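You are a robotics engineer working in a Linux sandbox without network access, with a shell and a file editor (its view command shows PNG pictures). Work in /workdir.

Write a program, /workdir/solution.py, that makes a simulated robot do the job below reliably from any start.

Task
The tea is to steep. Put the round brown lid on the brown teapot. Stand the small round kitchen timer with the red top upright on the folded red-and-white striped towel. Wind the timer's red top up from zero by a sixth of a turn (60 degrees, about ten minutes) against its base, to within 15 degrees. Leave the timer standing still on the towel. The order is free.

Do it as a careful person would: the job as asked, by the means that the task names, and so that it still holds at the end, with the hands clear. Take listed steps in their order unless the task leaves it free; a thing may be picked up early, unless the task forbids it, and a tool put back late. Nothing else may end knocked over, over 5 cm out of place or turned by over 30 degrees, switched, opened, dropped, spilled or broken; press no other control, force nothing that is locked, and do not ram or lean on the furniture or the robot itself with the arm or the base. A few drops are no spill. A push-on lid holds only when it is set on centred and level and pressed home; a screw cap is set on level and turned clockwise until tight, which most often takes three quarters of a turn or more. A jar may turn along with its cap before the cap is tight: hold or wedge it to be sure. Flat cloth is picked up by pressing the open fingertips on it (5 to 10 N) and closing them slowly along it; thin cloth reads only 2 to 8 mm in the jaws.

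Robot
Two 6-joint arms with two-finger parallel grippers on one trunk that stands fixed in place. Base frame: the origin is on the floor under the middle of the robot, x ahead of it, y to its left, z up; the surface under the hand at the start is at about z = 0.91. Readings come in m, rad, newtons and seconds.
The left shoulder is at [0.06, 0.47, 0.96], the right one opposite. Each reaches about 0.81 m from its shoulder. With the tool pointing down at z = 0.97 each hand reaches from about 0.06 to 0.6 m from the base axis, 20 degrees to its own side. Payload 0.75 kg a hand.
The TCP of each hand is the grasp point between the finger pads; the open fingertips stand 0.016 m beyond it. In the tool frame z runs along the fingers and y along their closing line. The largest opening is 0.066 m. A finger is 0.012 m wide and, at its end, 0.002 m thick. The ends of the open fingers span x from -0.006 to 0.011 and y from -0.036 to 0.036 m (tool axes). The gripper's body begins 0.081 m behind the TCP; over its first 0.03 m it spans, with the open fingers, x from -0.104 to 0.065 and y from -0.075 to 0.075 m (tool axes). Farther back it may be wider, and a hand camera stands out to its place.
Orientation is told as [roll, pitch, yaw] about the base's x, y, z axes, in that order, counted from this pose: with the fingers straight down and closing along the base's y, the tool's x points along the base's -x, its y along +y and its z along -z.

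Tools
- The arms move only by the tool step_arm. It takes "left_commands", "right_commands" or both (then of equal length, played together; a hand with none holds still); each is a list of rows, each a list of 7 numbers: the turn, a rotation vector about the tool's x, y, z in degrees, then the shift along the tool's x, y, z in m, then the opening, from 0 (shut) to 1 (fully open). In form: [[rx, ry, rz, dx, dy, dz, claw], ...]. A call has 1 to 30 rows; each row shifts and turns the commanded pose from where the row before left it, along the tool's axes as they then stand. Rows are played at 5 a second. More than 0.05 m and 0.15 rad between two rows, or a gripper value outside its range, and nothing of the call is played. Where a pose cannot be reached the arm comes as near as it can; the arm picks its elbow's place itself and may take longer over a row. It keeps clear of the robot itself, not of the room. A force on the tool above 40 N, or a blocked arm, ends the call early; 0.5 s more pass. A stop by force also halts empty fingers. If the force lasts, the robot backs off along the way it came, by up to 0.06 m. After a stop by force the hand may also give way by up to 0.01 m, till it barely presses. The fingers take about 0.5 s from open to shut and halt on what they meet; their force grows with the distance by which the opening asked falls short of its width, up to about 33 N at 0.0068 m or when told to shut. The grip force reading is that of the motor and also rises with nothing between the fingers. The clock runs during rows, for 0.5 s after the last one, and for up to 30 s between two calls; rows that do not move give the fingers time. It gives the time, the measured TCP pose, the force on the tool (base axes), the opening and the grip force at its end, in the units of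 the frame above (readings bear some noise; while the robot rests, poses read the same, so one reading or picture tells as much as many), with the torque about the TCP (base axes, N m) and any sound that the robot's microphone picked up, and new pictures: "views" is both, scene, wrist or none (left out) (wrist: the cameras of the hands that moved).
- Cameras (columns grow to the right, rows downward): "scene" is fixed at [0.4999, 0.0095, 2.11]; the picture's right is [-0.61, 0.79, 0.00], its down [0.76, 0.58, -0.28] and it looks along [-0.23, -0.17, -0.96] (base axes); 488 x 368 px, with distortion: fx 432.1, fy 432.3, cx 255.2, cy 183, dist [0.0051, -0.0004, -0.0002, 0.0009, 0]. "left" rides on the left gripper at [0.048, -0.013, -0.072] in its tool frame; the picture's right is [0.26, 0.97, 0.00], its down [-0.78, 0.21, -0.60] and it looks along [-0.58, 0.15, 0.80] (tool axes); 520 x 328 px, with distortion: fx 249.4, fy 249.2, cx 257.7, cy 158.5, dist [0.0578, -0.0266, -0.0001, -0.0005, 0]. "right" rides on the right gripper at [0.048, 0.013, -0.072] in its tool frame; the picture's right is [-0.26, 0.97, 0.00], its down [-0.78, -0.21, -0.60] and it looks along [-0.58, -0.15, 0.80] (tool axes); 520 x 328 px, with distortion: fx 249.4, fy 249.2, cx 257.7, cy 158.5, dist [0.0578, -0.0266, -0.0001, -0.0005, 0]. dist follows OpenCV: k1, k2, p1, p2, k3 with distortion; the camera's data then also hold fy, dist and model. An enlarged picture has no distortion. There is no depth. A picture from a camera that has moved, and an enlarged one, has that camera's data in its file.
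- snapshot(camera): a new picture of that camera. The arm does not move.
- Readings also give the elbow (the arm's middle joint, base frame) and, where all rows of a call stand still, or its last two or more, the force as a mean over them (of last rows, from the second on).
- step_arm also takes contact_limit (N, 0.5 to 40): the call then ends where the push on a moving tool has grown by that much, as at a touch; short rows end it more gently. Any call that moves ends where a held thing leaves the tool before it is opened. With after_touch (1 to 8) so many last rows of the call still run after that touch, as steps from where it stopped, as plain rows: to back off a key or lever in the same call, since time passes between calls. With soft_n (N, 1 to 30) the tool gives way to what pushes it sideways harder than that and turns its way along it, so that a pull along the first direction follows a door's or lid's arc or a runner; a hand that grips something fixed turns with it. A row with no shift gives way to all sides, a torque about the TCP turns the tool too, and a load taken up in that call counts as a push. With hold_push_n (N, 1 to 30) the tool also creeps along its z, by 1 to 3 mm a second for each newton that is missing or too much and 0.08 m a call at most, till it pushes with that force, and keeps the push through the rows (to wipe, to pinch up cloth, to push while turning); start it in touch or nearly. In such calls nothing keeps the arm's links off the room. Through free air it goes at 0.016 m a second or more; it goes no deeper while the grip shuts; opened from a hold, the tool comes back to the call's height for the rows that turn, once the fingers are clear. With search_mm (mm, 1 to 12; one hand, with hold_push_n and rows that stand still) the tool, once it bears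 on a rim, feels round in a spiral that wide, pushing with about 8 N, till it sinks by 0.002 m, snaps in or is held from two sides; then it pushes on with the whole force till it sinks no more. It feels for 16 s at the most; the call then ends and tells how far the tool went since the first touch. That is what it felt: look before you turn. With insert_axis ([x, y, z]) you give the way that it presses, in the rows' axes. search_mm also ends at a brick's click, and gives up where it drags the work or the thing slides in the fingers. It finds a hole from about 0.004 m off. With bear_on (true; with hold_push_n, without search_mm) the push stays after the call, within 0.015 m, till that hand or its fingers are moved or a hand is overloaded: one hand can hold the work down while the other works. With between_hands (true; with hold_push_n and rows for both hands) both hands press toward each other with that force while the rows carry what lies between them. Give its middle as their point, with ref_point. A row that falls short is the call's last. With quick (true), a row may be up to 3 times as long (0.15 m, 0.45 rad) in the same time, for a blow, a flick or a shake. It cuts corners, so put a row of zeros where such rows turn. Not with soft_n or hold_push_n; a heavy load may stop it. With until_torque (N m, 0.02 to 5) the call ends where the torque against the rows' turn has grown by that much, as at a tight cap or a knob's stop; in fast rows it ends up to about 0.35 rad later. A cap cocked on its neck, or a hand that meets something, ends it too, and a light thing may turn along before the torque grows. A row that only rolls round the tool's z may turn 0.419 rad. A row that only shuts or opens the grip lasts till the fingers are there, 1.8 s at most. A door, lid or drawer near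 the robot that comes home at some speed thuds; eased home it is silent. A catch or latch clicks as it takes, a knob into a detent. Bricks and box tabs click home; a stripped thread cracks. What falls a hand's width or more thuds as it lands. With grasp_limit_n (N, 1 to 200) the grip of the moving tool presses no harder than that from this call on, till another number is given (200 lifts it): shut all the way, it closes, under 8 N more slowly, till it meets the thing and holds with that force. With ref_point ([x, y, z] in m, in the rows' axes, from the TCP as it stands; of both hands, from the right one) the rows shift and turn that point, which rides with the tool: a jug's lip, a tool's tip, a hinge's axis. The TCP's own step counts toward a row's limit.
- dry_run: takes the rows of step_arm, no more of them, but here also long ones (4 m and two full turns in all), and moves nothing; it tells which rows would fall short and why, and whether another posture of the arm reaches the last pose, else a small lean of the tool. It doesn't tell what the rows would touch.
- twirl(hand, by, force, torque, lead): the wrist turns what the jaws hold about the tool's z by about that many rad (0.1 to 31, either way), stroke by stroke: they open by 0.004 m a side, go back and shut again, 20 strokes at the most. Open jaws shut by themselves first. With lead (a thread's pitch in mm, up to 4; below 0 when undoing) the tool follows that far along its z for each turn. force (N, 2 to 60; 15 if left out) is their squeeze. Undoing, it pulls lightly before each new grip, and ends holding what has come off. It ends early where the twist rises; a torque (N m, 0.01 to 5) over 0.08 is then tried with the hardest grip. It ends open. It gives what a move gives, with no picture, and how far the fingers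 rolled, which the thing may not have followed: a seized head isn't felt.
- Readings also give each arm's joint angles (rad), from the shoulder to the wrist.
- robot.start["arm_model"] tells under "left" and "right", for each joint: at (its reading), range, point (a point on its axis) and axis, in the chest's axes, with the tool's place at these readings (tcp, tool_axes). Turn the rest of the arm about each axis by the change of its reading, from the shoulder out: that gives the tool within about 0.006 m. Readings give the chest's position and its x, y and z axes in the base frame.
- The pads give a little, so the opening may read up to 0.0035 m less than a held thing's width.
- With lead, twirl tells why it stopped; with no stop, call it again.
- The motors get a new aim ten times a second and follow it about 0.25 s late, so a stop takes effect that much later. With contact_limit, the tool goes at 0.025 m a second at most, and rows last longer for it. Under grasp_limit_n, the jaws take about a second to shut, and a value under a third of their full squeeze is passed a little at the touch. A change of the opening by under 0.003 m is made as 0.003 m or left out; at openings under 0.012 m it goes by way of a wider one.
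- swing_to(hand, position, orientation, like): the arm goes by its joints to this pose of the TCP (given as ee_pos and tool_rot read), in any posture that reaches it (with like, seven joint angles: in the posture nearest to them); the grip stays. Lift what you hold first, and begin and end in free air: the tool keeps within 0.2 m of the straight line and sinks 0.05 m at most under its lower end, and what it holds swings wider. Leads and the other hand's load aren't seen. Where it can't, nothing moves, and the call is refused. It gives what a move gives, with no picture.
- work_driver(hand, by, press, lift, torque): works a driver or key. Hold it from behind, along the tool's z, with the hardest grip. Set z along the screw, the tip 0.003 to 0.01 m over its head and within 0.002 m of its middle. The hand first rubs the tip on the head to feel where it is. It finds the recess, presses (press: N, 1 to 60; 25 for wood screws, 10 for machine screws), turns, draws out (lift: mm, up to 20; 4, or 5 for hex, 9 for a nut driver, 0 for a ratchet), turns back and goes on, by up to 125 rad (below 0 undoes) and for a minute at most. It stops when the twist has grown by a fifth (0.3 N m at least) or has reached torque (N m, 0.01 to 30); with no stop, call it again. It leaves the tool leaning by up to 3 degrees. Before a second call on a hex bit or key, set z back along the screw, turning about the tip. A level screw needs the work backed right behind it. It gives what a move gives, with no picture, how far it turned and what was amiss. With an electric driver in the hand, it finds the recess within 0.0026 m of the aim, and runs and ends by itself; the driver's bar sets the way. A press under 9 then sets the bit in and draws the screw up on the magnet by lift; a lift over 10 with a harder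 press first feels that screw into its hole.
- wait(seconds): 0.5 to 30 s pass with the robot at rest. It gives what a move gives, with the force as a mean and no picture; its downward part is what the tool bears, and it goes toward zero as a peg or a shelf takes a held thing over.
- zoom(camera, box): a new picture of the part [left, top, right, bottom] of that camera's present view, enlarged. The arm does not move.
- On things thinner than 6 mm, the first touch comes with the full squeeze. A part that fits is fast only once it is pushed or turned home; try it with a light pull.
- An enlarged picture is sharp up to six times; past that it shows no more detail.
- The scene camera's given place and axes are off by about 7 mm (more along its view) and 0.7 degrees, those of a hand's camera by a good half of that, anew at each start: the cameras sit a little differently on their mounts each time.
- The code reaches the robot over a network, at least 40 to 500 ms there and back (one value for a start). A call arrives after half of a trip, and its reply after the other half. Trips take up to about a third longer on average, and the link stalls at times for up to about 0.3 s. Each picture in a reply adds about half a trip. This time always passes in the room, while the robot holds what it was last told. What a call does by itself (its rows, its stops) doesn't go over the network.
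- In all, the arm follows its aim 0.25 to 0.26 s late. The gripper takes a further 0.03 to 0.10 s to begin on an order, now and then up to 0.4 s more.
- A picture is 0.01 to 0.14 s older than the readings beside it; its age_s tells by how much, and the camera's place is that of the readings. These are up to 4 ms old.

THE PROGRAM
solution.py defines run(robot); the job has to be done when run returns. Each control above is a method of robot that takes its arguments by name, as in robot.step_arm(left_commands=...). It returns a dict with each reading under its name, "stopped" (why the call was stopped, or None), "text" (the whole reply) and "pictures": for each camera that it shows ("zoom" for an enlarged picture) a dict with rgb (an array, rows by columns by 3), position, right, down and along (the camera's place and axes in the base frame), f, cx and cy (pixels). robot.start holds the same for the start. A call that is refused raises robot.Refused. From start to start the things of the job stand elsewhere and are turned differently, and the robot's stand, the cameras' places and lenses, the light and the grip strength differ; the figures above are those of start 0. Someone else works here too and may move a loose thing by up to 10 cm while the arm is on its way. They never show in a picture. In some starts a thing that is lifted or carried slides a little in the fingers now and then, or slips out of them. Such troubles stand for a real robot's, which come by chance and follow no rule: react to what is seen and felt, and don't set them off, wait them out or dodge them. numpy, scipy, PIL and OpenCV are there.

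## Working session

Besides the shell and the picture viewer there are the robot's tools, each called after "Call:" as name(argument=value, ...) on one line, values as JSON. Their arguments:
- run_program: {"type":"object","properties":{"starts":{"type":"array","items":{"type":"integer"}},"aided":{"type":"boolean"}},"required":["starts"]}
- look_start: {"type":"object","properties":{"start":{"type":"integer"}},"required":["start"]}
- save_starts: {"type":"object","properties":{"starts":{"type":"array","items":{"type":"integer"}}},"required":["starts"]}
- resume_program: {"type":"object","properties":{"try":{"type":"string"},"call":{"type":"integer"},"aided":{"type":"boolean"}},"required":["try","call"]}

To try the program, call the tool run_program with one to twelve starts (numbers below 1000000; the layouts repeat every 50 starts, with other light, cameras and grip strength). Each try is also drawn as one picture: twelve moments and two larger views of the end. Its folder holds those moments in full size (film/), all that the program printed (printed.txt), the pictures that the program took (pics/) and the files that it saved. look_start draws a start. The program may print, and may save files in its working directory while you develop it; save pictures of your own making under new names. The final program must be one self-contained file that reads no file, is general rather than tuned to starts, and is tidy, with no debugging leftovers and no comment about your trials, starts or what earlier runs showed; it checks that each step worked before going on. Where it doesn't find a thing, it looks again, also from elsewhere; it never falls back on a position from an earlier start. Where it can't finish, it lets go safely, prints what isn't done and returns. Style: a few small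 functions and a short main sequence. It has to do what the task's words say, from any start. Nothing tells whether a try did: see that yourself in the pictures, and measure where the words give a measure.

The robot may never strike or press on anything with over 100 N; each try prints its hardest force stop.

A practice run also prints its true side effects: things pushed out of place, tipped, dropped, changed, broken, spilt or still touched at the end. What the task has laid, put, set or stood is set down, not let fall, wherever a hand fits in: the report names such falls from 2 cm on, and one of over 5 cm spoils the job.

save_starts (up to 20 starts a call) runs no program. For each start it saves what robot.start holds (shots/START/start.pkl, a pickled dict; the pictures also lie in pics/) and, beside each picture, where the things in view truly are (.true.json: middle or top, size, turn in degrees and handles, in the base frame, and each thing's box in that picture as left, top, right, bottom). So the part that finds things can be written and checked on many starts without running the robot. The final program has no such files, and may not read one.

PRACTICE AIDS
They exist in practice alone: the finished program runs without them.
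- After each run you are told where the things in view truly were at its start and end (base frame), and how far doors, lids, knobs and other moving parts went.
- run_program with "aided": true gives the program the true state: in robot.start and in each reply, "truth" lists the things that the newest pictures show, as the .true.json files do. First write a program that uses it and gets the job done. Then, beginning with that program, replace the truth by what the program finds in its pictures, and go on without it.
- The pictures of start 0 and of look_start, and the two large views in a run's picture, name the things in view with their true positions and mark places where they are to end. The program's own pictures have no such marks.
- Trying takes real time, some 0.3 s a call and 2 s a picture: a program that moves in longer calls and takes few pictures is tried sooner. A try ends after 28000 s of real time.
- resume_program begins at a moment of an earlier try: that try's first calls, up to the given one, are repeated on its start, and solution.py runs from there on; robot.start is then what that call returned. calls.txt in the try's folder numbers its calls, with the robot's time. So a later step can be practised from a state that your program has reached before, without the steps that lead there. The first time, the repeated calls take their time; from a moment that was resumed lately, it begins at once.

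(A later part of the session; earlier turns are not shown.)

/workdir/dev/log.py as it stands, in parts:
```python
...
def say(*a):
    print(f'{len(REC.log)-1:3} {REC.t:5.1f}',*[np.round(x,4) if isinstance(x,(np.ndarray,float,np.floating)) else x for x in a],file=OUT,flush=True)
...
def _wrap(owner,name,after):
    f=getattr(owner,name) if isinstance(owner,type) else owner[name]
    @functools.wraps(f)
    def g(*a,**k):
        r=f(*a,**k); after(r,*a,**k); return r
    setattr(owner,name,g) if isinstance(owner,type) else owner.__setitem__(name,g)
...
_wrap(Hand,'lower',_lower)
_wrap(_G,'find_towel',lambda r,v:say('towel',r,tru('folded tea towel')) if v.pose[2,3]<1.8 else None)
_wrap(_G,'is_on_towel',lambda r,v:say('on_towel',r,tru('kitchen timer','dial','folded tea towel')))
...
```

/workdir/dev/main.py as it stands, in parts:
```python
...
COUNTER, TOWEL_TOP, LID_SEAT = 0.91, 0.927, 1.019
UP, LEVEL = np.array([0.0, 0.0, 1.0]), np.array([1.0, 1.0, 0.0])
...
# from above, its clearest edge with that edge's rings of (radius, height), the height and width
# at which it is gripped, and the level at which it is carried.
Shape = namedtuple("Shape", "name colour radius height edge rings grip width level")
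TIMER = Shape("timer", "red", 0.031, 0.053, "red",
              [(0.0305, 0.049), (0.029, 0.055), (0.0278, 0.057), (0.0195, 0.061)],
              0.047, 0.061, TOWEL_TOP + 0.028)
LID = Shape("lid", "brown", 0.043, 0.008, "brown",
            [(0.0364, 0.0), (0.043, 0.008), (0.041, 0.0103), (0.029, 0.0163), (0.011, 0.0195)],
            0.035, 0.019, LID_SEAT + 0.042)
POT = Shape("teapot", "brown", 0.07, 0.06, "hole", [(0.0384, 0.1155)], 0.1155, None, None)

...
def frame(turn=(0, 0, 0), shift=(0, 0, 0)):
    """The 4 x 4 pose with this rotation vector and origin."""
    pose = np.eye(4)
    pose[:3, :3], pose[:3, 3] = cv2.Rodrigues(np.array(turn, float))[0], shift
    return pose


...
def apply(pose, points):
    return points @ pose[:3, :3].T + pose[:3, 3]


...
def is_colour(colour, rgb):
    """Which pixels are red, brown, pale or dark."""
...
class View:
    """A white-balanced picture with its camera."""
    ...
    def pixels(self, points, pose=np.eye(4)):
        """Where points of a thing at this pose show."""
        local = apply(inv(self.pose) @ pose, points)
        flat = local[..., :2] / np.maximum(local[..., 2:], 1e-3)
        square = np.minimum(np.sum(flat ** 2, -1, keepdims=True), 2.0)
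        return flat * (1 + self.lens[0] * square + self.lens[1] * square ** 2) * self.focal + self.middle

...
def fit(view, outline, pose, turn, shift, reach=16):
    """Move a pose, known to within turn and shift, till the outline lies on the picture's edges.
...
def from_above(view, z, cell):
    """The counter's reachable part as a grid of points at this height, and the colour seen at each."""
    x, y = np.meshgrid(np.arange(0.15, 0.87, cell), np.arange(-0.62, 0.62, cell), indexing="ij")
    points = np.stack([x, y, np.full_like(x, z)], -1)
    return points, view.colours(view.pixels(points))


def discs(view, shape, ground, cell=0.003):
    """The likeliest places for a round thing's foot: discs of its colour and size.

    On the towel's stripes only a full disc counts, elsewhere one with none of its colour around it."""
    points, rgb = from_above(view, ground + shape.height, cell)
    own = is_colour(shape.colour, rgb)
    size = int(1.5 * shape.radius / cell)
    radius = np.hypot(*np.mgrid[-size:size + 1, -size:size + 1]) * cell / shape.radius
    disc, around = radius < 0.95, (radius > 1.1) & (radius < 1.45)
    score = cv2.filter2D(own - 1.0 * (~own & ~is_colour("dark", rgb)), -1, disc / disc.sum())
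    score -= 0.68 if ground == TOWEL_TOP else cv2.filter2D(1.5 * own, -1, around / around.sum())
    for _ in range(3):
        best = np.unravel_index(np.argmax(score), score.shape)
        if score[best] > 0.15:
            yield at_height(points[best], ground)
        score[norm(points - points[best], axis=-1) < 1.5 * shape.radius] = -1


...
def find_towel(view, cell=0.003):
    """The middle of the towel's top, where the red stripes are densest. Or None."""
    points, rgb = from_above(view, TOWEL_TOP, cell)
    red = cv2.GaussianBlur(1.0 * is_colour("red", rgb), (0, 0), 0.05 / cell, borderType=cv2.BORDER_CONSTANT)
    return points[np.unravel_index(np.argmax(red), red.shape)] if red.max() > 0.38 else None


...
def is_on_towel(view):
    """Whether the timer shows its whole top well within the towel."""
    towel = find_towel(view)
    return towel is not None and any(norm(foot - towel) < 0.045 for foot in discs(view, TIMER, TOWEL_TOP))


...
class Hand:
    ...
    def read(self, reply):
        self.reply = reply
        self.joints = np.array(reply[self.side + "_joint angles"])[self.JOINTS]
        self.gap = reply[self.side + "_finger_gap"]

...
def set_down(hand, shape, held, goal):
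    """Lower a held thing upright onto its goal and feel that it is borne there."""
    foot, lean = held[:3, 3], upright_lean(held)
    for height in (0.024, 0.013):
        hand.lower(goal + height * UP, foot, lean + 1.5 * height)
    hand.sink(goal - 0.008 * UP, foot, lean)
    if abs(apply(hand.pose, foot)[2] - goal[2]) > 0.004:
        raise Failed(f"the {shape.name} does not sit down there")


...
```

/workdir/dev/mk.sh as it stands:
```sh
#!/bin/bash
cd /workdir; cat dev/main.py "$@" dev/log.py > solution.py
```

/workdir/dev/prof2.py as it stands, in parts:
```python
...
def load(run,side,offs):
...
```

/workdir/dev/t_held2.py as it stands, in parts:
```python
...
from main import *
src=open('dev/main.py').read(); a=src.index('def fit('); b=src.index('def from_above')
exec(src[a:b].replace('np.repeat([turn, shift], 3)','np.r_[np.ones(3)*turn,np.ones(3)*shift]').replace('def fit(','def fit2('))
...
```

View /workdir/pics/t.png

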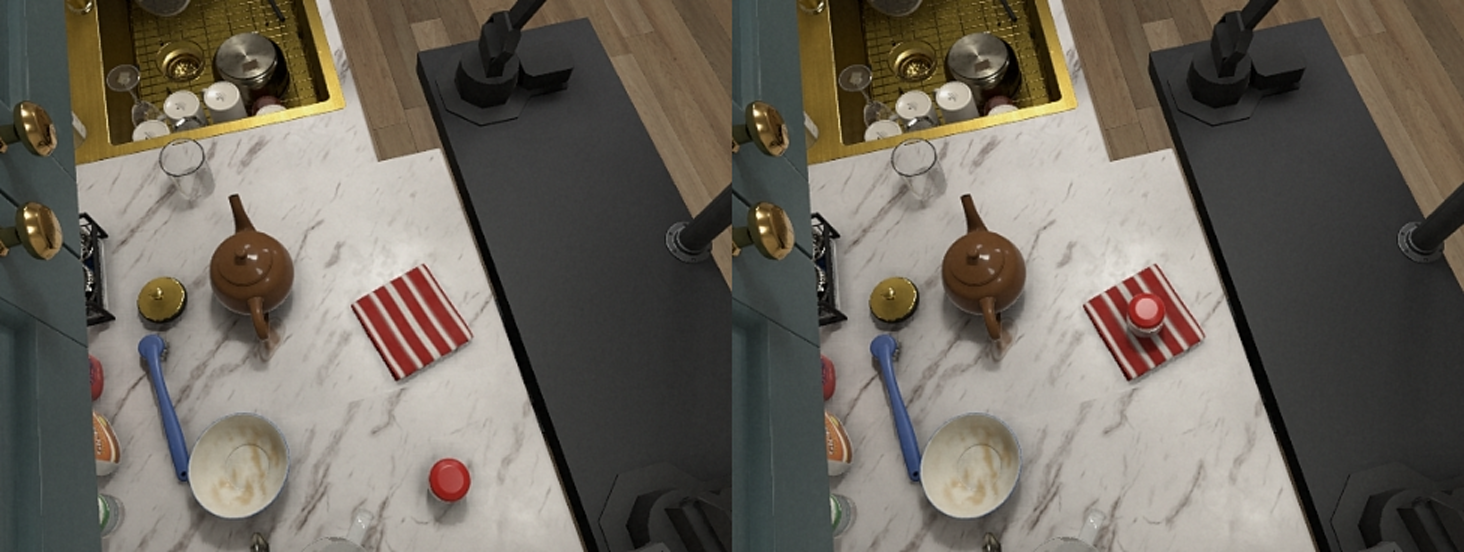

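```bash
cd /workdir && cat > dev/ontowel.py <<'E'
import pickle,sys,glob,numpy as np,cv2
sys.path.insert(0,'dev'); import main as M
from numpy.linalg import norm
np.set_printoptions(precision=2,suppress=True,linewidth=220)
import os
cache='dev/scenes.pkl'; C=pickle.load(open(cache,'rb')) if os.path.exists(cache) else {}
for d in sorted(glob.glob('runs/01[3-9]*')+glob.glob('runs/0[2-9]*')):
    if d in C or not os.path.exists(d+'/log.pkl'): continue
    log,ex=pickle.load(open(d+'/log.pkl','rb')); out=[]; T={}
    for i,(n,k,r) in enumerate(log):
        for x in r.get('truth',[]): T[x['name']]=x
        if n=='snapshot' and any(l[0]=='swing_to' for l in log[max(0,i-2):i]) and 'truth' in r:
            out.append((i,r['pictures']['scene'],dict(T)))
    C[d]=out[:3]+out[3:][-3:]
pickle.dump(C,open(cache,'wb'))
if __name__=='__main__':
  for d,out in C.items():
    for i,p,T in out:
        t,w=np.array(T['kitchen timer']['centre']),np.array(T['folded tea towel']['centre'])
        if t[2]<0.94: continue
        v=M.View(p); tw=M.find_towel(v); ds=list(M.discs(v,M.TIMER,M.TOWEL_TOP))
        pts,rgb=M.from_above(v,0.98,0.003); near=norm((pts-t)[...,:2],axis=-1)
        red=M.is_colour('red',rgb); sat=(rgb[...,0]-rgb[...,2])/rgb[...,0]
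        hue=(rgb[...,1]-rgb[...,2])/(rgb[...,0]-rgb[...,2])
        c=near<0.022
        print(d[5:],i,M.is_on_towel(v),len(ds),red[c].mean().round(2),'sat',np.percentile(sat[c],[10,50,90]),'hue',np.percentile(hue[c],[10,50,90]),np.median(rgb[c],0))
E
python3 dev/ontowel.py
```

```text
013_start0 187 True 1 0.95 sat [0.44 0.61 0.75] hue [0.   0.04 0.05] [174.44  69.42  65.81]
013_start22 104 True 1 1.0 sat [0.64 0.68 0.77] hue [0.01 0.02 0.04] [175.1   58.74  56.02]
014_start1 113 True 1 1.0 sat [0.64 0.69 0.74] hue [0.02 0.03 0.05] [180.79  59.86  56.18]
014_start10 92 True 1 1.0 sat [0.57 0.62 0.72] hue [0.01 0.02 0.04] [192.51  74.36  72.2 ]
014_start16 195 True 1 0.99 sat [0.45 0.61 0.71] hue [-0.    0.02  0.03] [188.45  74.57  72.9 ]
014_start28 95 True 1 1.0 sat [0.52 0.59 0.76] hue [0.01 0.03 0.06] [196.24  84.45  81.65]
014_start36 94 True 1 1.0 sat [0.59 0.78 0.81] hue [0.03 0.04 0.06] [177.74  45.02  38.12]
015_start0 122 True 1 0.95 sat [0.43 0.6  0.71] hue [0.   0.04 0.05] [172.31  67.5   63.28]
015_start16 109 True 1 0.96 sat [0.44 0.62 0.71] hue [0.   0.02 0.03] [186.49  72.99  71.4 ]
015_start18 101 True 1 1.0 sat [0.64 0.8  0.81] hue [0.02 0.04 0.05] [169.25  40.47  34.43]
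015_start21 89 True 1 0.91 sat [0.29 0.69 0.78] hue [0.03 0.05 0.12] [152.25  55.93  49.48]
015_start22 93 True 1 1.0 sat [0.63 0.67 0.77] hue [0.02 0.02 0.04] [175.05  59.79  57.4 ]
015_start7 190 True 1 0.89 sat [0.27 0.53 0.77] hue [-0.01  0.03  0.11] [143.26  68.09  66.38]
017_start12 125 True 1 1.0 sat [0.52 0.59 0.72] hue [0.02 0.02 0.04] [178.43  75.04  72.53]
017_start13 107 True 1 1.0 sat [0.56 0.59 0.74] hue [0.01 0.02 0.05] [182.79  76.52  74.22]
017_start14 147 True 1 0.99 sat [0.48 0.67 0.77] hue [0.01 0.03 0.06] [180.69  62.48  58.75]
017_start15 114 True 1 1.0 sat [0.64 0.7  0.8 ] hue [0.02 0.03 0.05] [179.5   56.87  53.18]
017_start2 87 True 1 1.0 sat [0.66 0.7  0.78] hue [0.02 0.03 0.06] [183.08  57.98  53.08]
017_start3 94 True 1 1.0 sat [0.57 0.65 0.71] hue [0.01 0.01 0.02] [183.06  65.93  63.85]
017_start4 101 True 1 0.96 sat [0.46 0.61 0.73] hue [0.01 0.02 0.05] [181.87  72.75  70.73]
017_start5 107 True 1 0.95 sat [0.28 0.41 0.71] hue [0.01 0.02 0.04] [203.14 122.96 120.67]
017_start6 722 False 0 0.67 sat [0.24 0.32 0.76] hue [-0.04 -0.01  0.04] [221.97 149.9  150.37]
017_start6 764 False 0 0.64 sat [0.23 0.32 0.76] hue [-0.04 -0.01  0.04] [223.26 152.4  153.4 ]
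017_start6 765 False 0 0.65 sat [0.24 0.32 0.75] hue [-0.04 -0.01  0.03] [222.57 152.06 153.15]
017_start8 96 True 1 1.0 sat [0.37 0.46 0.63] hue [-0.01  0.    0.03] [198.57 107.49 106.68]
017_start9 96 True 1 1.0 sat [0.52 0.57 0.73] hue [0.01 0.02 0.05] [188.84  83.08  80.82]/workdir/dev/ontowel.py:23: RuntimeWarning: invalid value encountered in divide
  red=M.is_colour('red',rgb); sat=(rgb[...,0]-rgb[...,2])/rgb[...,0]
/workdir/dev/ontowel.py:24: RuntimeWarning: invalid value encountered in divide
  hue=(rgb[...,1]-rgb[...,2])/(rgb[...,0]-rgb[...,2])
/workdir/dev/ontowel.py:24: RuntimeWarning: divide by zero encountered in divide
  hue=(rgb[...,1]-rgb[...,2])/(rgb[...,0]-rgb[...,2])
```

```bash
cd /workdir && ls dev dev/old && cat > dev/ring_t.py <<'E'
import pickle,sys,glob,numpy as np,cv2,json
sys.path.insert(0,'dev'); import main as M
from numpy.linalg import norm
C=pickle.load(open('dev/scenes.pkl','rb'))
def score(view,lo,hi,cell=0.003):
    shape=M.TIMER
    points, rgb = M.from_above(view, M.TOWEL_TOP + shape.height, cell)
    own = M.is_colour(shape.colour, rgb)
    size = int(1.5 * shape.radius / cell)
    radius = np.hypot(*np.mgrid[-size:size + 1, -size:size + 1]) * cell / shape.radius
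    disc=(radius<hi)&(radius>=lo)
    return points,cv2.filter2D(own - 1.0 * (~own & ~M.is_colour("dark", rgb)), -1, disc / disc.sum())
items=[(d,i,M.View(p),np.array(T['kitchen timer']['centre']),np.array(T['folded tea towel']['centre'])) for d,out in C.items() for i,p,T in out]
for s in sorted(glob.glob('shots/*/start.pkl')):
    st=pickle.load(open(s,'rb')); T={x['name']:x for x in json.load(open(glob.glob(s[:-9]+'pics/*scene.true.json')[0]))} if 0 else None
for lo,hi in ((0,.95),(.4,.95),(.5,.95),(.6,.95),(.65,.95),(.6,.9),(.65,1.0)):
    pos,neg=[],[]
    for d,i,v,t,w in items:
        pts,sc=score(v,lo,hi); near=norm((pts-w)[...,:2],axis=-1)<0.1
        if t[2]>0.94: pos.append(sc[near].max())
        elif norm((t-w)[:2])>0.15: neg.append(sc[near].max())
    print(lo,hi,'pos',np.sort(pos)[:6].round(2),'neg',np.sort(neg)[-6:].round(2),len(pos),len(neg))
E
python3 dev/ring_t.py
```

```text
dev:
chk.py
core.py
fing.py
fing2.py
fitarm.py
fric.py
fric2.py
fric3.py
gt.py
lib0.py
log.py
m1.png
m2.png
main.py
mk.sh
mont.py
old
ontowel.py
p1_vision.py
p2_hand.py
p9_log.py
prof.py
prof2.py
scenes.pkl
show.sh
slip.py
summ.py
t_col.py
t_disc.py
t_fk.py
t_held.py
t_held2.py
t_moved.py
t_moved2.py
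t_moved3.py
t_ontowel.py
t_reach.py
t_scene.py
t_towel.py
v1.py
x1.py
x2.py
x3.py
x4.py
x5.py
x6.py

dev/old:
main_v1.py
main_v2.py
p1_vision.py
p2_hand.py
p9_log.py
0 0.95 pos [0.64 0.65 0.65 0.94 1.   1.  ] neg [0.6 0.6 0.6 0.6 0.6 0.6] 26 140
0.4 0.95 pos [0.95 0.95 0.96 1.   1.   1.  ] neg [0.7 0.7 0.7 0.7 0.7 0.7] 26 140
0.5 0.95 pos [0.99 0.99 1.   1.   1.   1.  ] neg [0.72 0.73 0.73 0.73 0.73 0.73] 26 140
0.6 0.95 pos [1. 1. 1. 1. 1. 1.] neg [0.73 0.73 0.73 0.73 0.73 0.73] 26 140
0.65 0.95 pos [1. 1. 1. 1. 1. 1.] neg [0.72 0.73 0.73 0.73 0.73 0.73] 26 140
0.6 0.9 pos [1. 1. 1. 1. 1. 1.] neg [0.76 0.76 0.76 0.76 0.76 0.77] 26 140
0.65 1.0 pos [0.98 0.99 0.99 1.   1.   1.  ] neg [0.6  0.62 0.62 0.62 0.63 0.63] 26 140
```

```bash
cd /workdir && cat dev/t_scene.py dev/t_disc.py dev/gt.py | head -90; ls shots/0 shots/0/pics
```

```text
import sys,pickle,json,time; sys.path.insert(0,'dev')
from main import *
for s in range(40):
    st=pickle.load(open(f'shots/{s}/start.pkl','rb')); T={x['name']:x for x in json.load(open(f'shots/{s}/pics/000_scene.true.json'))['things']}
    v=View(st['pictures']['scene']); line=f'{s:2}'
    for sh,n in ((TIMER,'dial'),(LID,'teapot lid'),(POT,'teapot')):
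        r=[]
        for p in discs(v,sh,COUNTER):
            q,P=fit(v,partial(round_outline,sh),frame(shift=p),0.005,0.01,8)
            r.append(f"{1000*norm(P[:2,3]-T[n]['centre'][:2]):.0f}:{q:.2f}")
        line+=f" | {' '.join(r):27}"
    w=find_towel(v); t=find_round(TIMER,v)
    print(line,None if w is None else ((w[:2]-T['folded tea towel']['centre'][:2])*1000).round(),None if w is None else ((w[:2]-t[:2]+T['dial']['centre'][:2]-T['folded tea towel']['centre'][:2])*1000).round())
import pickle,sys,glob,json,numpy as np
sys.path.insert(0,'dev')
from main import *
def discs2(view, shape, ground, cell=0.003, pen=1.0):
    points, rgb = from_above(view, ground + shape.height, cell)
    own = is_colour(shape.colour, rgb) & ~is_colour("pale", rgb)
    size = int(1.5 * shape.radius / cell)
    radius = np.hypot(*np.mgrid[-size:size + 1, -size:size + 1]) * cell / shape.radius
    disc, around = radius < 0.95, (radius > 1.1) & (radius < 1.45)
    score = cv2.filter2D(own - 1.0 * (~own & ~is_colour("dark", rgb)), -1, disc / disc.sum())
    score -= cv2.filter2D(pen * own, -1, around / around.sum())
    for _ in range(3):
        best = np.unravel_index(np.argmax(score), score.shape)
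        yield at_height(points[best], ground),score[best]
        score[norm(points - points[best], axis=-1) < 1.5 * shape.radius] = -1
def show(name,v,t):
    out=[]
    for foot,sc in discs2(v,TIMER,COUNTER):
        sh,p=fit(v, partial(round_outline, TIMER), frame(shift=foot), 0.005, 0.01, reach=8)
        out.append(f"{'*' if norm((foot-t)[:2])<0.03 else ' '}{sc:5.2f}/{sh:4.2f} ({foot[0]:.2f},{foot[1]:5.2f})")
    print(name,*out)
for run in ('013_start22','013_start0'):
    log,ex=pickle.load(open(f'runs/{run}/log.pkl','rb'))
    r=[r for n,k,r in log if n=='snapshot'][-1]
    show(run,View(r['pictures']['scene']),np.array([x for x in r['truth'] if x['name']=='kitchen timer'][0]['centre']))
for s in range(40):
    st=pickle.load(open(f'shots/{s}/start.pkl','rb'))
    t=json.load(open(glob.glob(f'shots/{s}/pics/*scene.true.json')[0])); t=t if isinstance(t,list) else t['things']; t={x['name']:x for x in t}
    show(s,View(st['pictures']['scene']),np.array(t['kitchen timer']['centre']) if 'kitchen timer' in t else np.zeros(3))
import sys; sys.path.insert(0,'dev')
from lib0 import *
from scipy.optimize import least_squares
RES=0.001; X0,Y0=0.1,-0.6; NX,NY=750,1300
gx,gy=np.meshgrid(X0+RES*np.arange(NX),Y0+RES*np.arange(NY),indexing='ij')
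G=np.c_[gx.ravel(),gy.ravel(),np.full(gx.size,0.91)]
def axes(p): return np.array([p['right'],p['down'],p['along']]).T
def moved(p,x,about=None):
    q=dict(p); R=Rot.from_rotvec(x[:3]).as_matrix(); A=R@axes(p)
    c=p['position'] if about is None else about
    q['position']=c+R@(p['position']-c)+x[3:6]; q['right'],q['down'],q['along']=A.T; return q
def ortho(p):
    uv=project(p,G).astype(np.float32); c=(G-p['position'])@axes(p)
    ok=(c[:,2]>0.02)&(np.abs(c[:,0])<1.2*c[:,2])&(np.abs(c[:,1])<0.8*c[:,2])&(np.linalg.norm(c,axis=1)<(p['position'][2]-0.91)*2.6)
    uv[~ok]=-10
    im=p['rgb'].astype(np.float32); g=im.mean(2); sat=(im.max(2)-im.min(2))/(im.max(2)+1)
    m=((g>70)&(sat<np.median(sat[g>100])+0.22)).astype(np.uint8); m=cv2.erode(m,np.ones((7,7),np.uint8))
    o=cv2.remap(np.log(g+1),uv[:,0].reshape(NX,NY),uv[:,1].reshape(NX,NY),cv2.INTER_LINEAR)
    m=cv2.remap(m,uv[:,0].reshape(NX,NY),uv[:,1].reshape(NX,NY),cv2.INTER_NEAREST).astype(np.float32)
    m=cv2.erode(m,np.ones((3,3)))
    b=lambda s: cv2.GaussianBlur(o*m,(0,0),s)/(cv2.GaussianBlur(m,(0,0),s)+1e-6)
    return (b(1.0)-b(4))*m,m
def block(things,shape=(NX,NY)):
    m=np.ones(shape,np.float32)
    for t in things:
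        if 'size' in t:
            r=max(t['size'][:2])/2+0.02 if 'towel' not in t['name'] else 0.115
            m[np.hypot(gx-t['centre'][0],gy-t['centre'][1])<r]=0
    return m
def align(p,ref,refm):
    q=p
    for rng in [25,8,3,3]:
        o,m=ortho(q); A=[];B=[]; h=14
        for i in range(45,NX-45,10):
            for j in range(45,NY-45,10):
                if m[i-h:i+h+1,j-h:j+h+1].mean()<0.98 or refm[i-h:i+h+1,j-h:j+h+1].mean()<0.9: continue
                t=o[i-h:i+h+1,j-h:j+h+1]
                if t.std()<0.005: continue
                r=cv2.matchTemplate(ref[i-h-rng:i+h+rng+1,j-h-rng:j+h+rng+1],t,cv2.TM_CCOEFF_NORMED)
                a,b=np.unravel_index(r.argmax(),r.shape)
                if r[a,b]<0.65 or not(0<a<2*rng and 0<b<2*rng): continue
                da=0.5*(r[a-1,b]-r[a+1,b])/(r[a-1,b]-2*r[a,b]+r[a+1,b]); db=0.5*(r[a,b-1]-r[a,b+1])/(r[a,b-1]-2*r[a,b]+r[a,b+1])
                A.append([gx[i,j],gy[i,j],0.91]); B.append([gx[i,j]+(a+da-rng)*RES,gy[i,j]+(b+db-rng)*RES,0.91])
        if len(A)<10: return None,0,0
        A=np.array(A);B=np.array(B); uv=project(q,A)
        f=lambda x:(project(moved(q,x),B)-uv).ravel()
        s=least_squares(f,np.zeros(6),loss='cauchy',f_scale=3 if rng>10 else 0.7); q=moved(q,s.x)
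    e=np.linalg.norm(s.fun.reshape(-1,2),axis=1)
shots/0:
pics
start.pkl

shots/0/pics:
000_left.json
000_left.png
000_left.true.json
000_right.json
000_right.png
000_right.true.json
000_scene.json
000_scene.png
000_scene.true.json
```

Call:
save_starts(starts=[50,51,52,53,54,55,56,57,58,59,60,61,62,63,64,65,66,67,68,69])

```text
shots/50: start.pkl, pics/000_scene.true.json, pics/000_right.true.json, pics/000_left.true.json
shots/51: start.pkl, pics/000_scene.true.json, pics/000_right.true.json, pics/000_left.true.json
shots/52: start.pkl, pics/000_scene.true.json, pics/000_right.true.json, pics/000_left.true.json
shots/53: start.pkl, pics/000_scene.true.json, pics/000_right.true.json, pics/000_left.true.json
shots/54: start.pkl, pics/000_scene.true.json, pics/000_right.true.json, pics/000_left.true.json
shots/55: start.pkl, pics/000_scene.true.json, pics/000_right.true.json, pics/000_left.true.json
shots/56: start.pkl, pics/000_scene.true.json, pics/000_right.true.json, pics/000_left.true.json
shots/57: start.pkl, pics/000_scene.true.json, pics/000_right.true.json, pics/000_left.true.json
shots/58: start.pkl, pics/000_scene.true.json, pics/000_right.true.json, pics/000_left.true.json
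shots/59: start.pkl, pics/000_scene.true.json, pics/000_right.true.json, pics/000_left.true.json
shots/60: start.pkl, pics/000_scene.true.json, pics/000_right.true.json, pics/000_left.true.json
shots/61: start.pkl, pics/000_scene.true.json, pics/000_right.true.json, pics/000_left.true.json
shots/62: start.pkl, pics/000_scene.true.json, pics/000_right.true.json, pics/000_left.true.json
shots/63: start.pkl, pics/000_scene.true.json, pics/000_right.true.json, pics/000_left.true.json
shots/64: start.pkl, pics/000_scene.true.json, pics/000_right.true.json, pics/000_left.true.json
shots/65: start.pkl, pics/000_scene.true.json, pics/000_right.true.json, pics/000_left.true.json
shots/66: start.pkl, pics/000_scene.true.json, pics/000_right.true.json, pics/000_left.true.json
shots/67: start.pkl, pics/000_scene.true.json, pics/000_right.true.json, pics/000_left.true.json
shots/68: start.pkl, pics/000_scene.true.json, pics/000_right.true.json, pics/000_left.true.json
shots/69: start.pkl, pics/000_scene.true.json, pics/000_right.true.json, pics/000_left.true.json
```

Call:
save_starts(starts=[70,71,72,73,74,75,76,77,78,79,80,81,82,83,84,85,86,87,88,89])

```text
shots/70: start.pkl, pics/000_scene.true.json, pics/000_right.true.json, pics/000_left.true.json
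shots/71: start.pkl, pics/000_scene.true.json, pics/000_right.true.json, pics/000_left.true.json
shots/72: start.pkl, pics/000_scene.true.json, pics/000_right.true.json, pics/000_left.true.json
shots/73: start.pkl, pics/000_scene.true.json, pics/000_right.true.json, pics/000_left.true.json
shots/74: start.pkl, pics/000_scene.true.json, pics/000_right.true.json, pics/000_left.true.json
shots/75: start.pkl, pics/000_scene.true.json, pics/000_right.true.json, pics/000_left.true.json
shots/76: start.pkl, pics/000_scene.true.json, pics/000_right.true.json, pics/000_left.true.json
shots/77: start.pkl, pics/000_scene.true.json, pics/000_right.true.json, pics/000_left.true.json
shots/78: start.pkl, pics/000_scene.true.json, pics/000_right.true.json, pics/000_left.true.json
shots/79: start.pkl, pics/000_scene.true.json, pics/000_right.true.json, pics/000_left.true.json
shots/80: start.pkl, pics/000_scene.true.json, pics/000_right.true.json, pics/000_left.true.json
shots/81: start.pkl, pics/000_scene.true.json, pics/000_right.true.json, pics/000_left.true.json
shots/82: start.pkl, pics/000_scene.true.json, pics/000_right.true.json, pics/000_left.true.json
shots/83: start.pkl, pics/000_scene.true.json, pics/000_right.true.json, pics/000_left.true.json
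shots/84: start.pkl, pics/000_scene.true.json, pics/000_right.true.json, pics/000_left.true.json
shots/85: start.pkl, pics/000_scene.true.json, pics/000_right.true.json, pics/000_left.true.json
shots/86: start.pkl, pics/000_scene.true.json, pics/000_right.true.json, pics/000_left.true.json
shots/87: start.pkl, pics/000_scene.true.json, pics/000_right.true.json, pics/000_left.true.json
shots/88: start.pkl, pics/000_scene.true.json, pics/000_right.true.json, pics/000_left.true.json
shots/89: start.pkl, pics/000_scene.true.json, pics/000_right.true.json, pics/000_left.true.json
```

```bash
cd /workdir && cp dev/main.py dev/old/main_v3.py && python3 - <<'E'
s=open('dev/main.py').read()
s=s.replace('''    """The likeliest places for a round thing's foot: discs of its colour and size.

    On the towel's stripes only a full disc counts, elsewhere one with none of its colour around it."""''','''    """The likeliest places for a round thing's foot: discs of its colour and size, whose middles may glare.

    On the towel's stripes only a full rim counts, elsewhere one with none of its colour around it."""''')
s=s.replace("""    disc, around = radius < 0.95, (radius > 1.1) & (radius < 1.45)
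    score = cv2.filter2D(own - 1.0 * (~own & ~is_colour("dark", rgb)), -1, disc / disc.sum())""","""    rim, around = (radius > 0.63) & (radius < 1), (radius > 1.1) & (radius < 1.45)
    score = cv2.filter2D(own - 1.0 * (~own & ~is_colour("dark", rgb)), -1, rim / rim.sum())""")
open('dev/main.py','w').write(s)
E
cat > dev/t_all.py <<'E'
import sys,pickle,json,glob,importlib,numpy as np; sys.path[:0]=['dev','dev/old']
from functools import partial
from numpy.linalg import norm
M=importlib.import_module(sys.argv[1])
items=[]
for s in sorted(int(x.split('/')[1]) for x in glob.glob('shots/*/start.pkl')):
    st=pickle.load(open(f'shots/{s}/start.pkl','rb')); T={x['name']:x for x in json.load(open(f'shots/{s}/pics/000_scene.true.json'))['things']}
    items.append((f'shot{s}',st['pictures']['scene'],T))
for d,out in pickle.load(open('dev/scenes.pkl','rb')).items():
    for i,p,T in out[:1]+out[-1:]: items.append((f'{d[5:]}/{i}',p,T))
stats={n:[] for n in ('timer','lid','teapot')}
for name,p,T in items:
    v=M.View(p); line=''; bad=False
    for sh,n in ((M.TIMER,'kitchen timer'),(M.LID,'teapot lid'),(M.POT,'teapot')):
        if n not in T: continue
        c=np.array(T[n]['centre']); lidon='teapot lid' in T and T['teapot lid']['centre'][2]>1
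        there=not((sh is M.TIMER and c[2]>0.94) or (sh is not M.TIMER and lidon))
        r=[]
        for q in M.discs(v,sh,M.COUNTER):
            share,P=M.fit(v,partial(M.round_outline,sh),M.frame(shift=q),0.005,0.01,8); r.append((share,norm(P[:2,3]-c[:2])))
        good=max([a for a,e in r if e<0.035],default=0); false=max([a for a,e in r if e>=0.035],default=0)
        stats[sh.name].append((good if there else 1,false))
        if (there and good<0.7) or false>0.5: line+=f' | {sh.name} there={there} '+' '.join(f'{1000*e:.0f}:{a:.2f}' for a,e in r)
    w=M.find_towel(v); tw=np.array(T['folded tea towel']['centre'])
    if w is None or norm((w-tw)[:2])>0.035: line+=f' | towel {w} {tw}'
    if 'kitchen timer' in T and M.is_on_towel(v)!=(T['kitchen timer']['centre'][2]>0.94): line+=' | on_towel wrong'
    if line: print(name,line)
for n,a in stats.items(): a=np.array(a); print(n,len(a),'good',np.sort(a[:,0])[:6].round(2),'false',np.sort(a[:,1])[-6:].round(2))
E
(python3 dev/t_all.py main > /tmp/a.txt 2>&1 &  python3 dev/t_all.py main_v3 > /tmp/b.txt 2>&1; wait); cat /tmp/a.txt; echo; cat /tmp/b.txt
```

```text
shot2  | lid there=True 13:0.49
shot14  | timer there=True 15:1.00 287:0.51
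shot20  | lid there=True 
shot36  | towel None [0.383 0.044 0.918]
shot52  | lid there=True 10:0.55
shot54  | lid there=True 11:0.51 333:0.24
shot55  | timer there=True 7:0.64
shot56  | teapot there=True 10:0.66
shot58  | timer there=True 27:0.81 261:0.53 305:0.56 | teapot there=True 20:0.69
shot80  | teapot there=True 14:0.69
shot84  | timer there=True 21:0.69
017_start14/3  | timer there=True 15:1.00 287:0.51
timer 140 good [0.64 0.69 0.7  0.78 0.78 0.81] false [0.49 0.49 0.5  0.51 0.51 0.56]
lid 140 good [0.   0.49 0.51 0.55 0.7  0.75] false [0.32 0.32 0.35 0.38 0.39 0.4 ]
teapot 140 good [0.66 0.69 0.69 0.7  0.7  0.71] false [0.14 0.14 0.14 0.18 0.18 0.18]

shot2  | lid there=True 13:0.49
shot14  | timer there=True 16:1.00 286:0.51 240:0.51
shot20  | lid there=True 338:0.23
shot36  | towel None [0.383 0.044 0.918]
shot52  | lid there=True 10:0.55 307:0.24
shot54  | lid there=True 11:0.51 333:0.24
shot55  | timer there=True 7:0.64
shot56  | teapot there=True 9:0.66
shot58  | timer there=True 27:0.81 305:0.56 261:0.53 | teapot there=True 20:0.69
shot80  | teapot there=True 14:0.69
shot84  | timer there=True 21:0.69
017_start14/3  | timer there=True 15:1.00 240:0.53
017_start6/765  | on_towel wrong
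timer 140 good [0.64 0.69 0.7  0.78 0.78 0.81] false [0.49 0.5  0.5  0.51 0.52 0.56]
lid 140 good [0.   0.49 0.51 0.55 0.7  0.75] false [0.29 0.31 0.32 0.35 0.38 0.4 ]
teapot 140 good [0.66 0.69 0.69 0.7  0.7  0.71] false [0.18 0.18 0.18 0.18 0.18 0.18]
```

```bash
cd /workdir && python3 - <<'E'
import sys,pickle,cv2,numpy as np; sys.path.insert(0,'dev')
from main import *
ims=[]
for s in (14,55,58,84,52,54):
    st=pickle.load(open(f'shots/{s}/start.pkl','rb')); p=st['pictures']['scene']; v=View(p); im=np.ascontiguousarray(p['rgb'][...,::-1])
    for q in discs(v,TIMER,COUNTER):
        share,P=fit(v,partial(round_outline,TIMER),frame(shift=q),0.005,0.01,8)
        u=v.pixels(P[:3,3]+0.05*UP).astype(int); cv2.putText(im,f'{share:.2f}',tuple(map(int,u+12)),0,0.45,(0,255,0),1); cv2.circle(im,tuple(map(int,u)),2,(0,255,0),-1)
    ims.append(im)
cv2.imwrite('pics/t.png',np.vstack([np.hstack(ims[:3]),np.hstack(ims[3:])]))
E
```

```text
(no output)
```

View /workdir/pics/t.png

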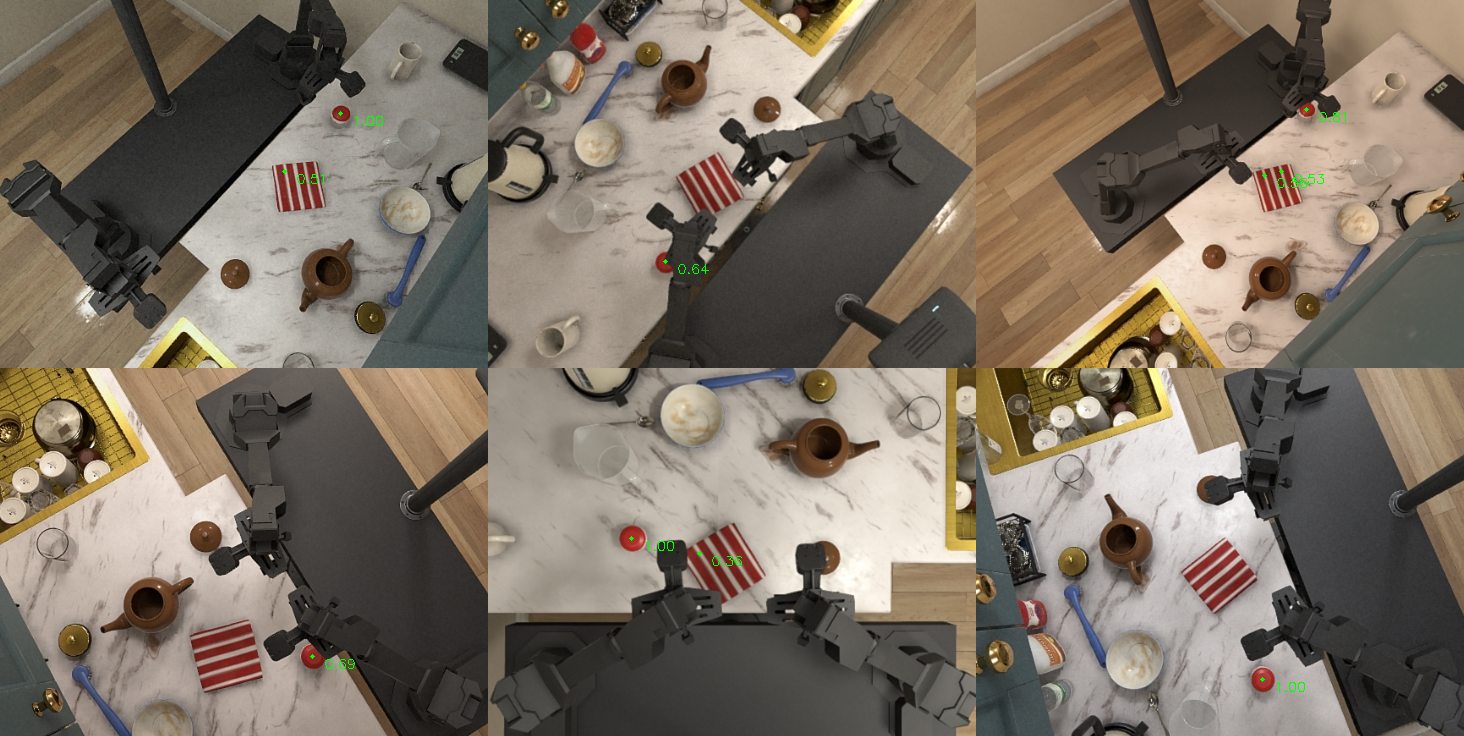

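```bash
cd /workdir && python3 - <<'E'
s=open('dev/main.py').read()
s=s.replace('''# at which it is gripped, and the level at which it is carried.
Shape = namedtuple("Shape", "name colour radius height edge rings grip width level")''','''# at which it is gripped, the level at which it is carried, and how near its goal's height it must sit.
Shape = namedtuple("Shape", "name colour radius height edge rings grip width level slack")''')
s=s.replace("0.047, 0.061, TOWEL_TOP + 0.028)","0.047, 0.061, TOWEL_TOP + 0.028, 0.009)")
s=s.replace("0.035, 0.019, LID_SEAT + 0.042)","0.035, 0.019, LID_SEAT + 0.042, 0.004)")
s=s.replace("0.1155, None, None)","0.1155, None, None, None)")
s=s.replace("if abs(apply(hand.pose, foot)[2] - goal[2]) > 0.004:","if abs(apply(hand.pose, foot)[2] - goal[2]) > shape.slack:")
open('dev/main.py','w').write(s)
s=open('dev/log.py').read()
s=s.replace("_wrap(_G,'find_towel'","_wrap(_G,'set_down',lambda r,h,shape,held,goal:say('SAT',shape.name,round(1000*(apply(h.pose,held[:3,3])[2]-goal[2]),1),'at',goal))\n_wrap(_G,'find_towel'")
open('dev/log.py','w').write(s)
E
dev/mk.sh; python3 -c "import ast;ast.parse(open('solution.py').read())"
```

```text
(no output)
```

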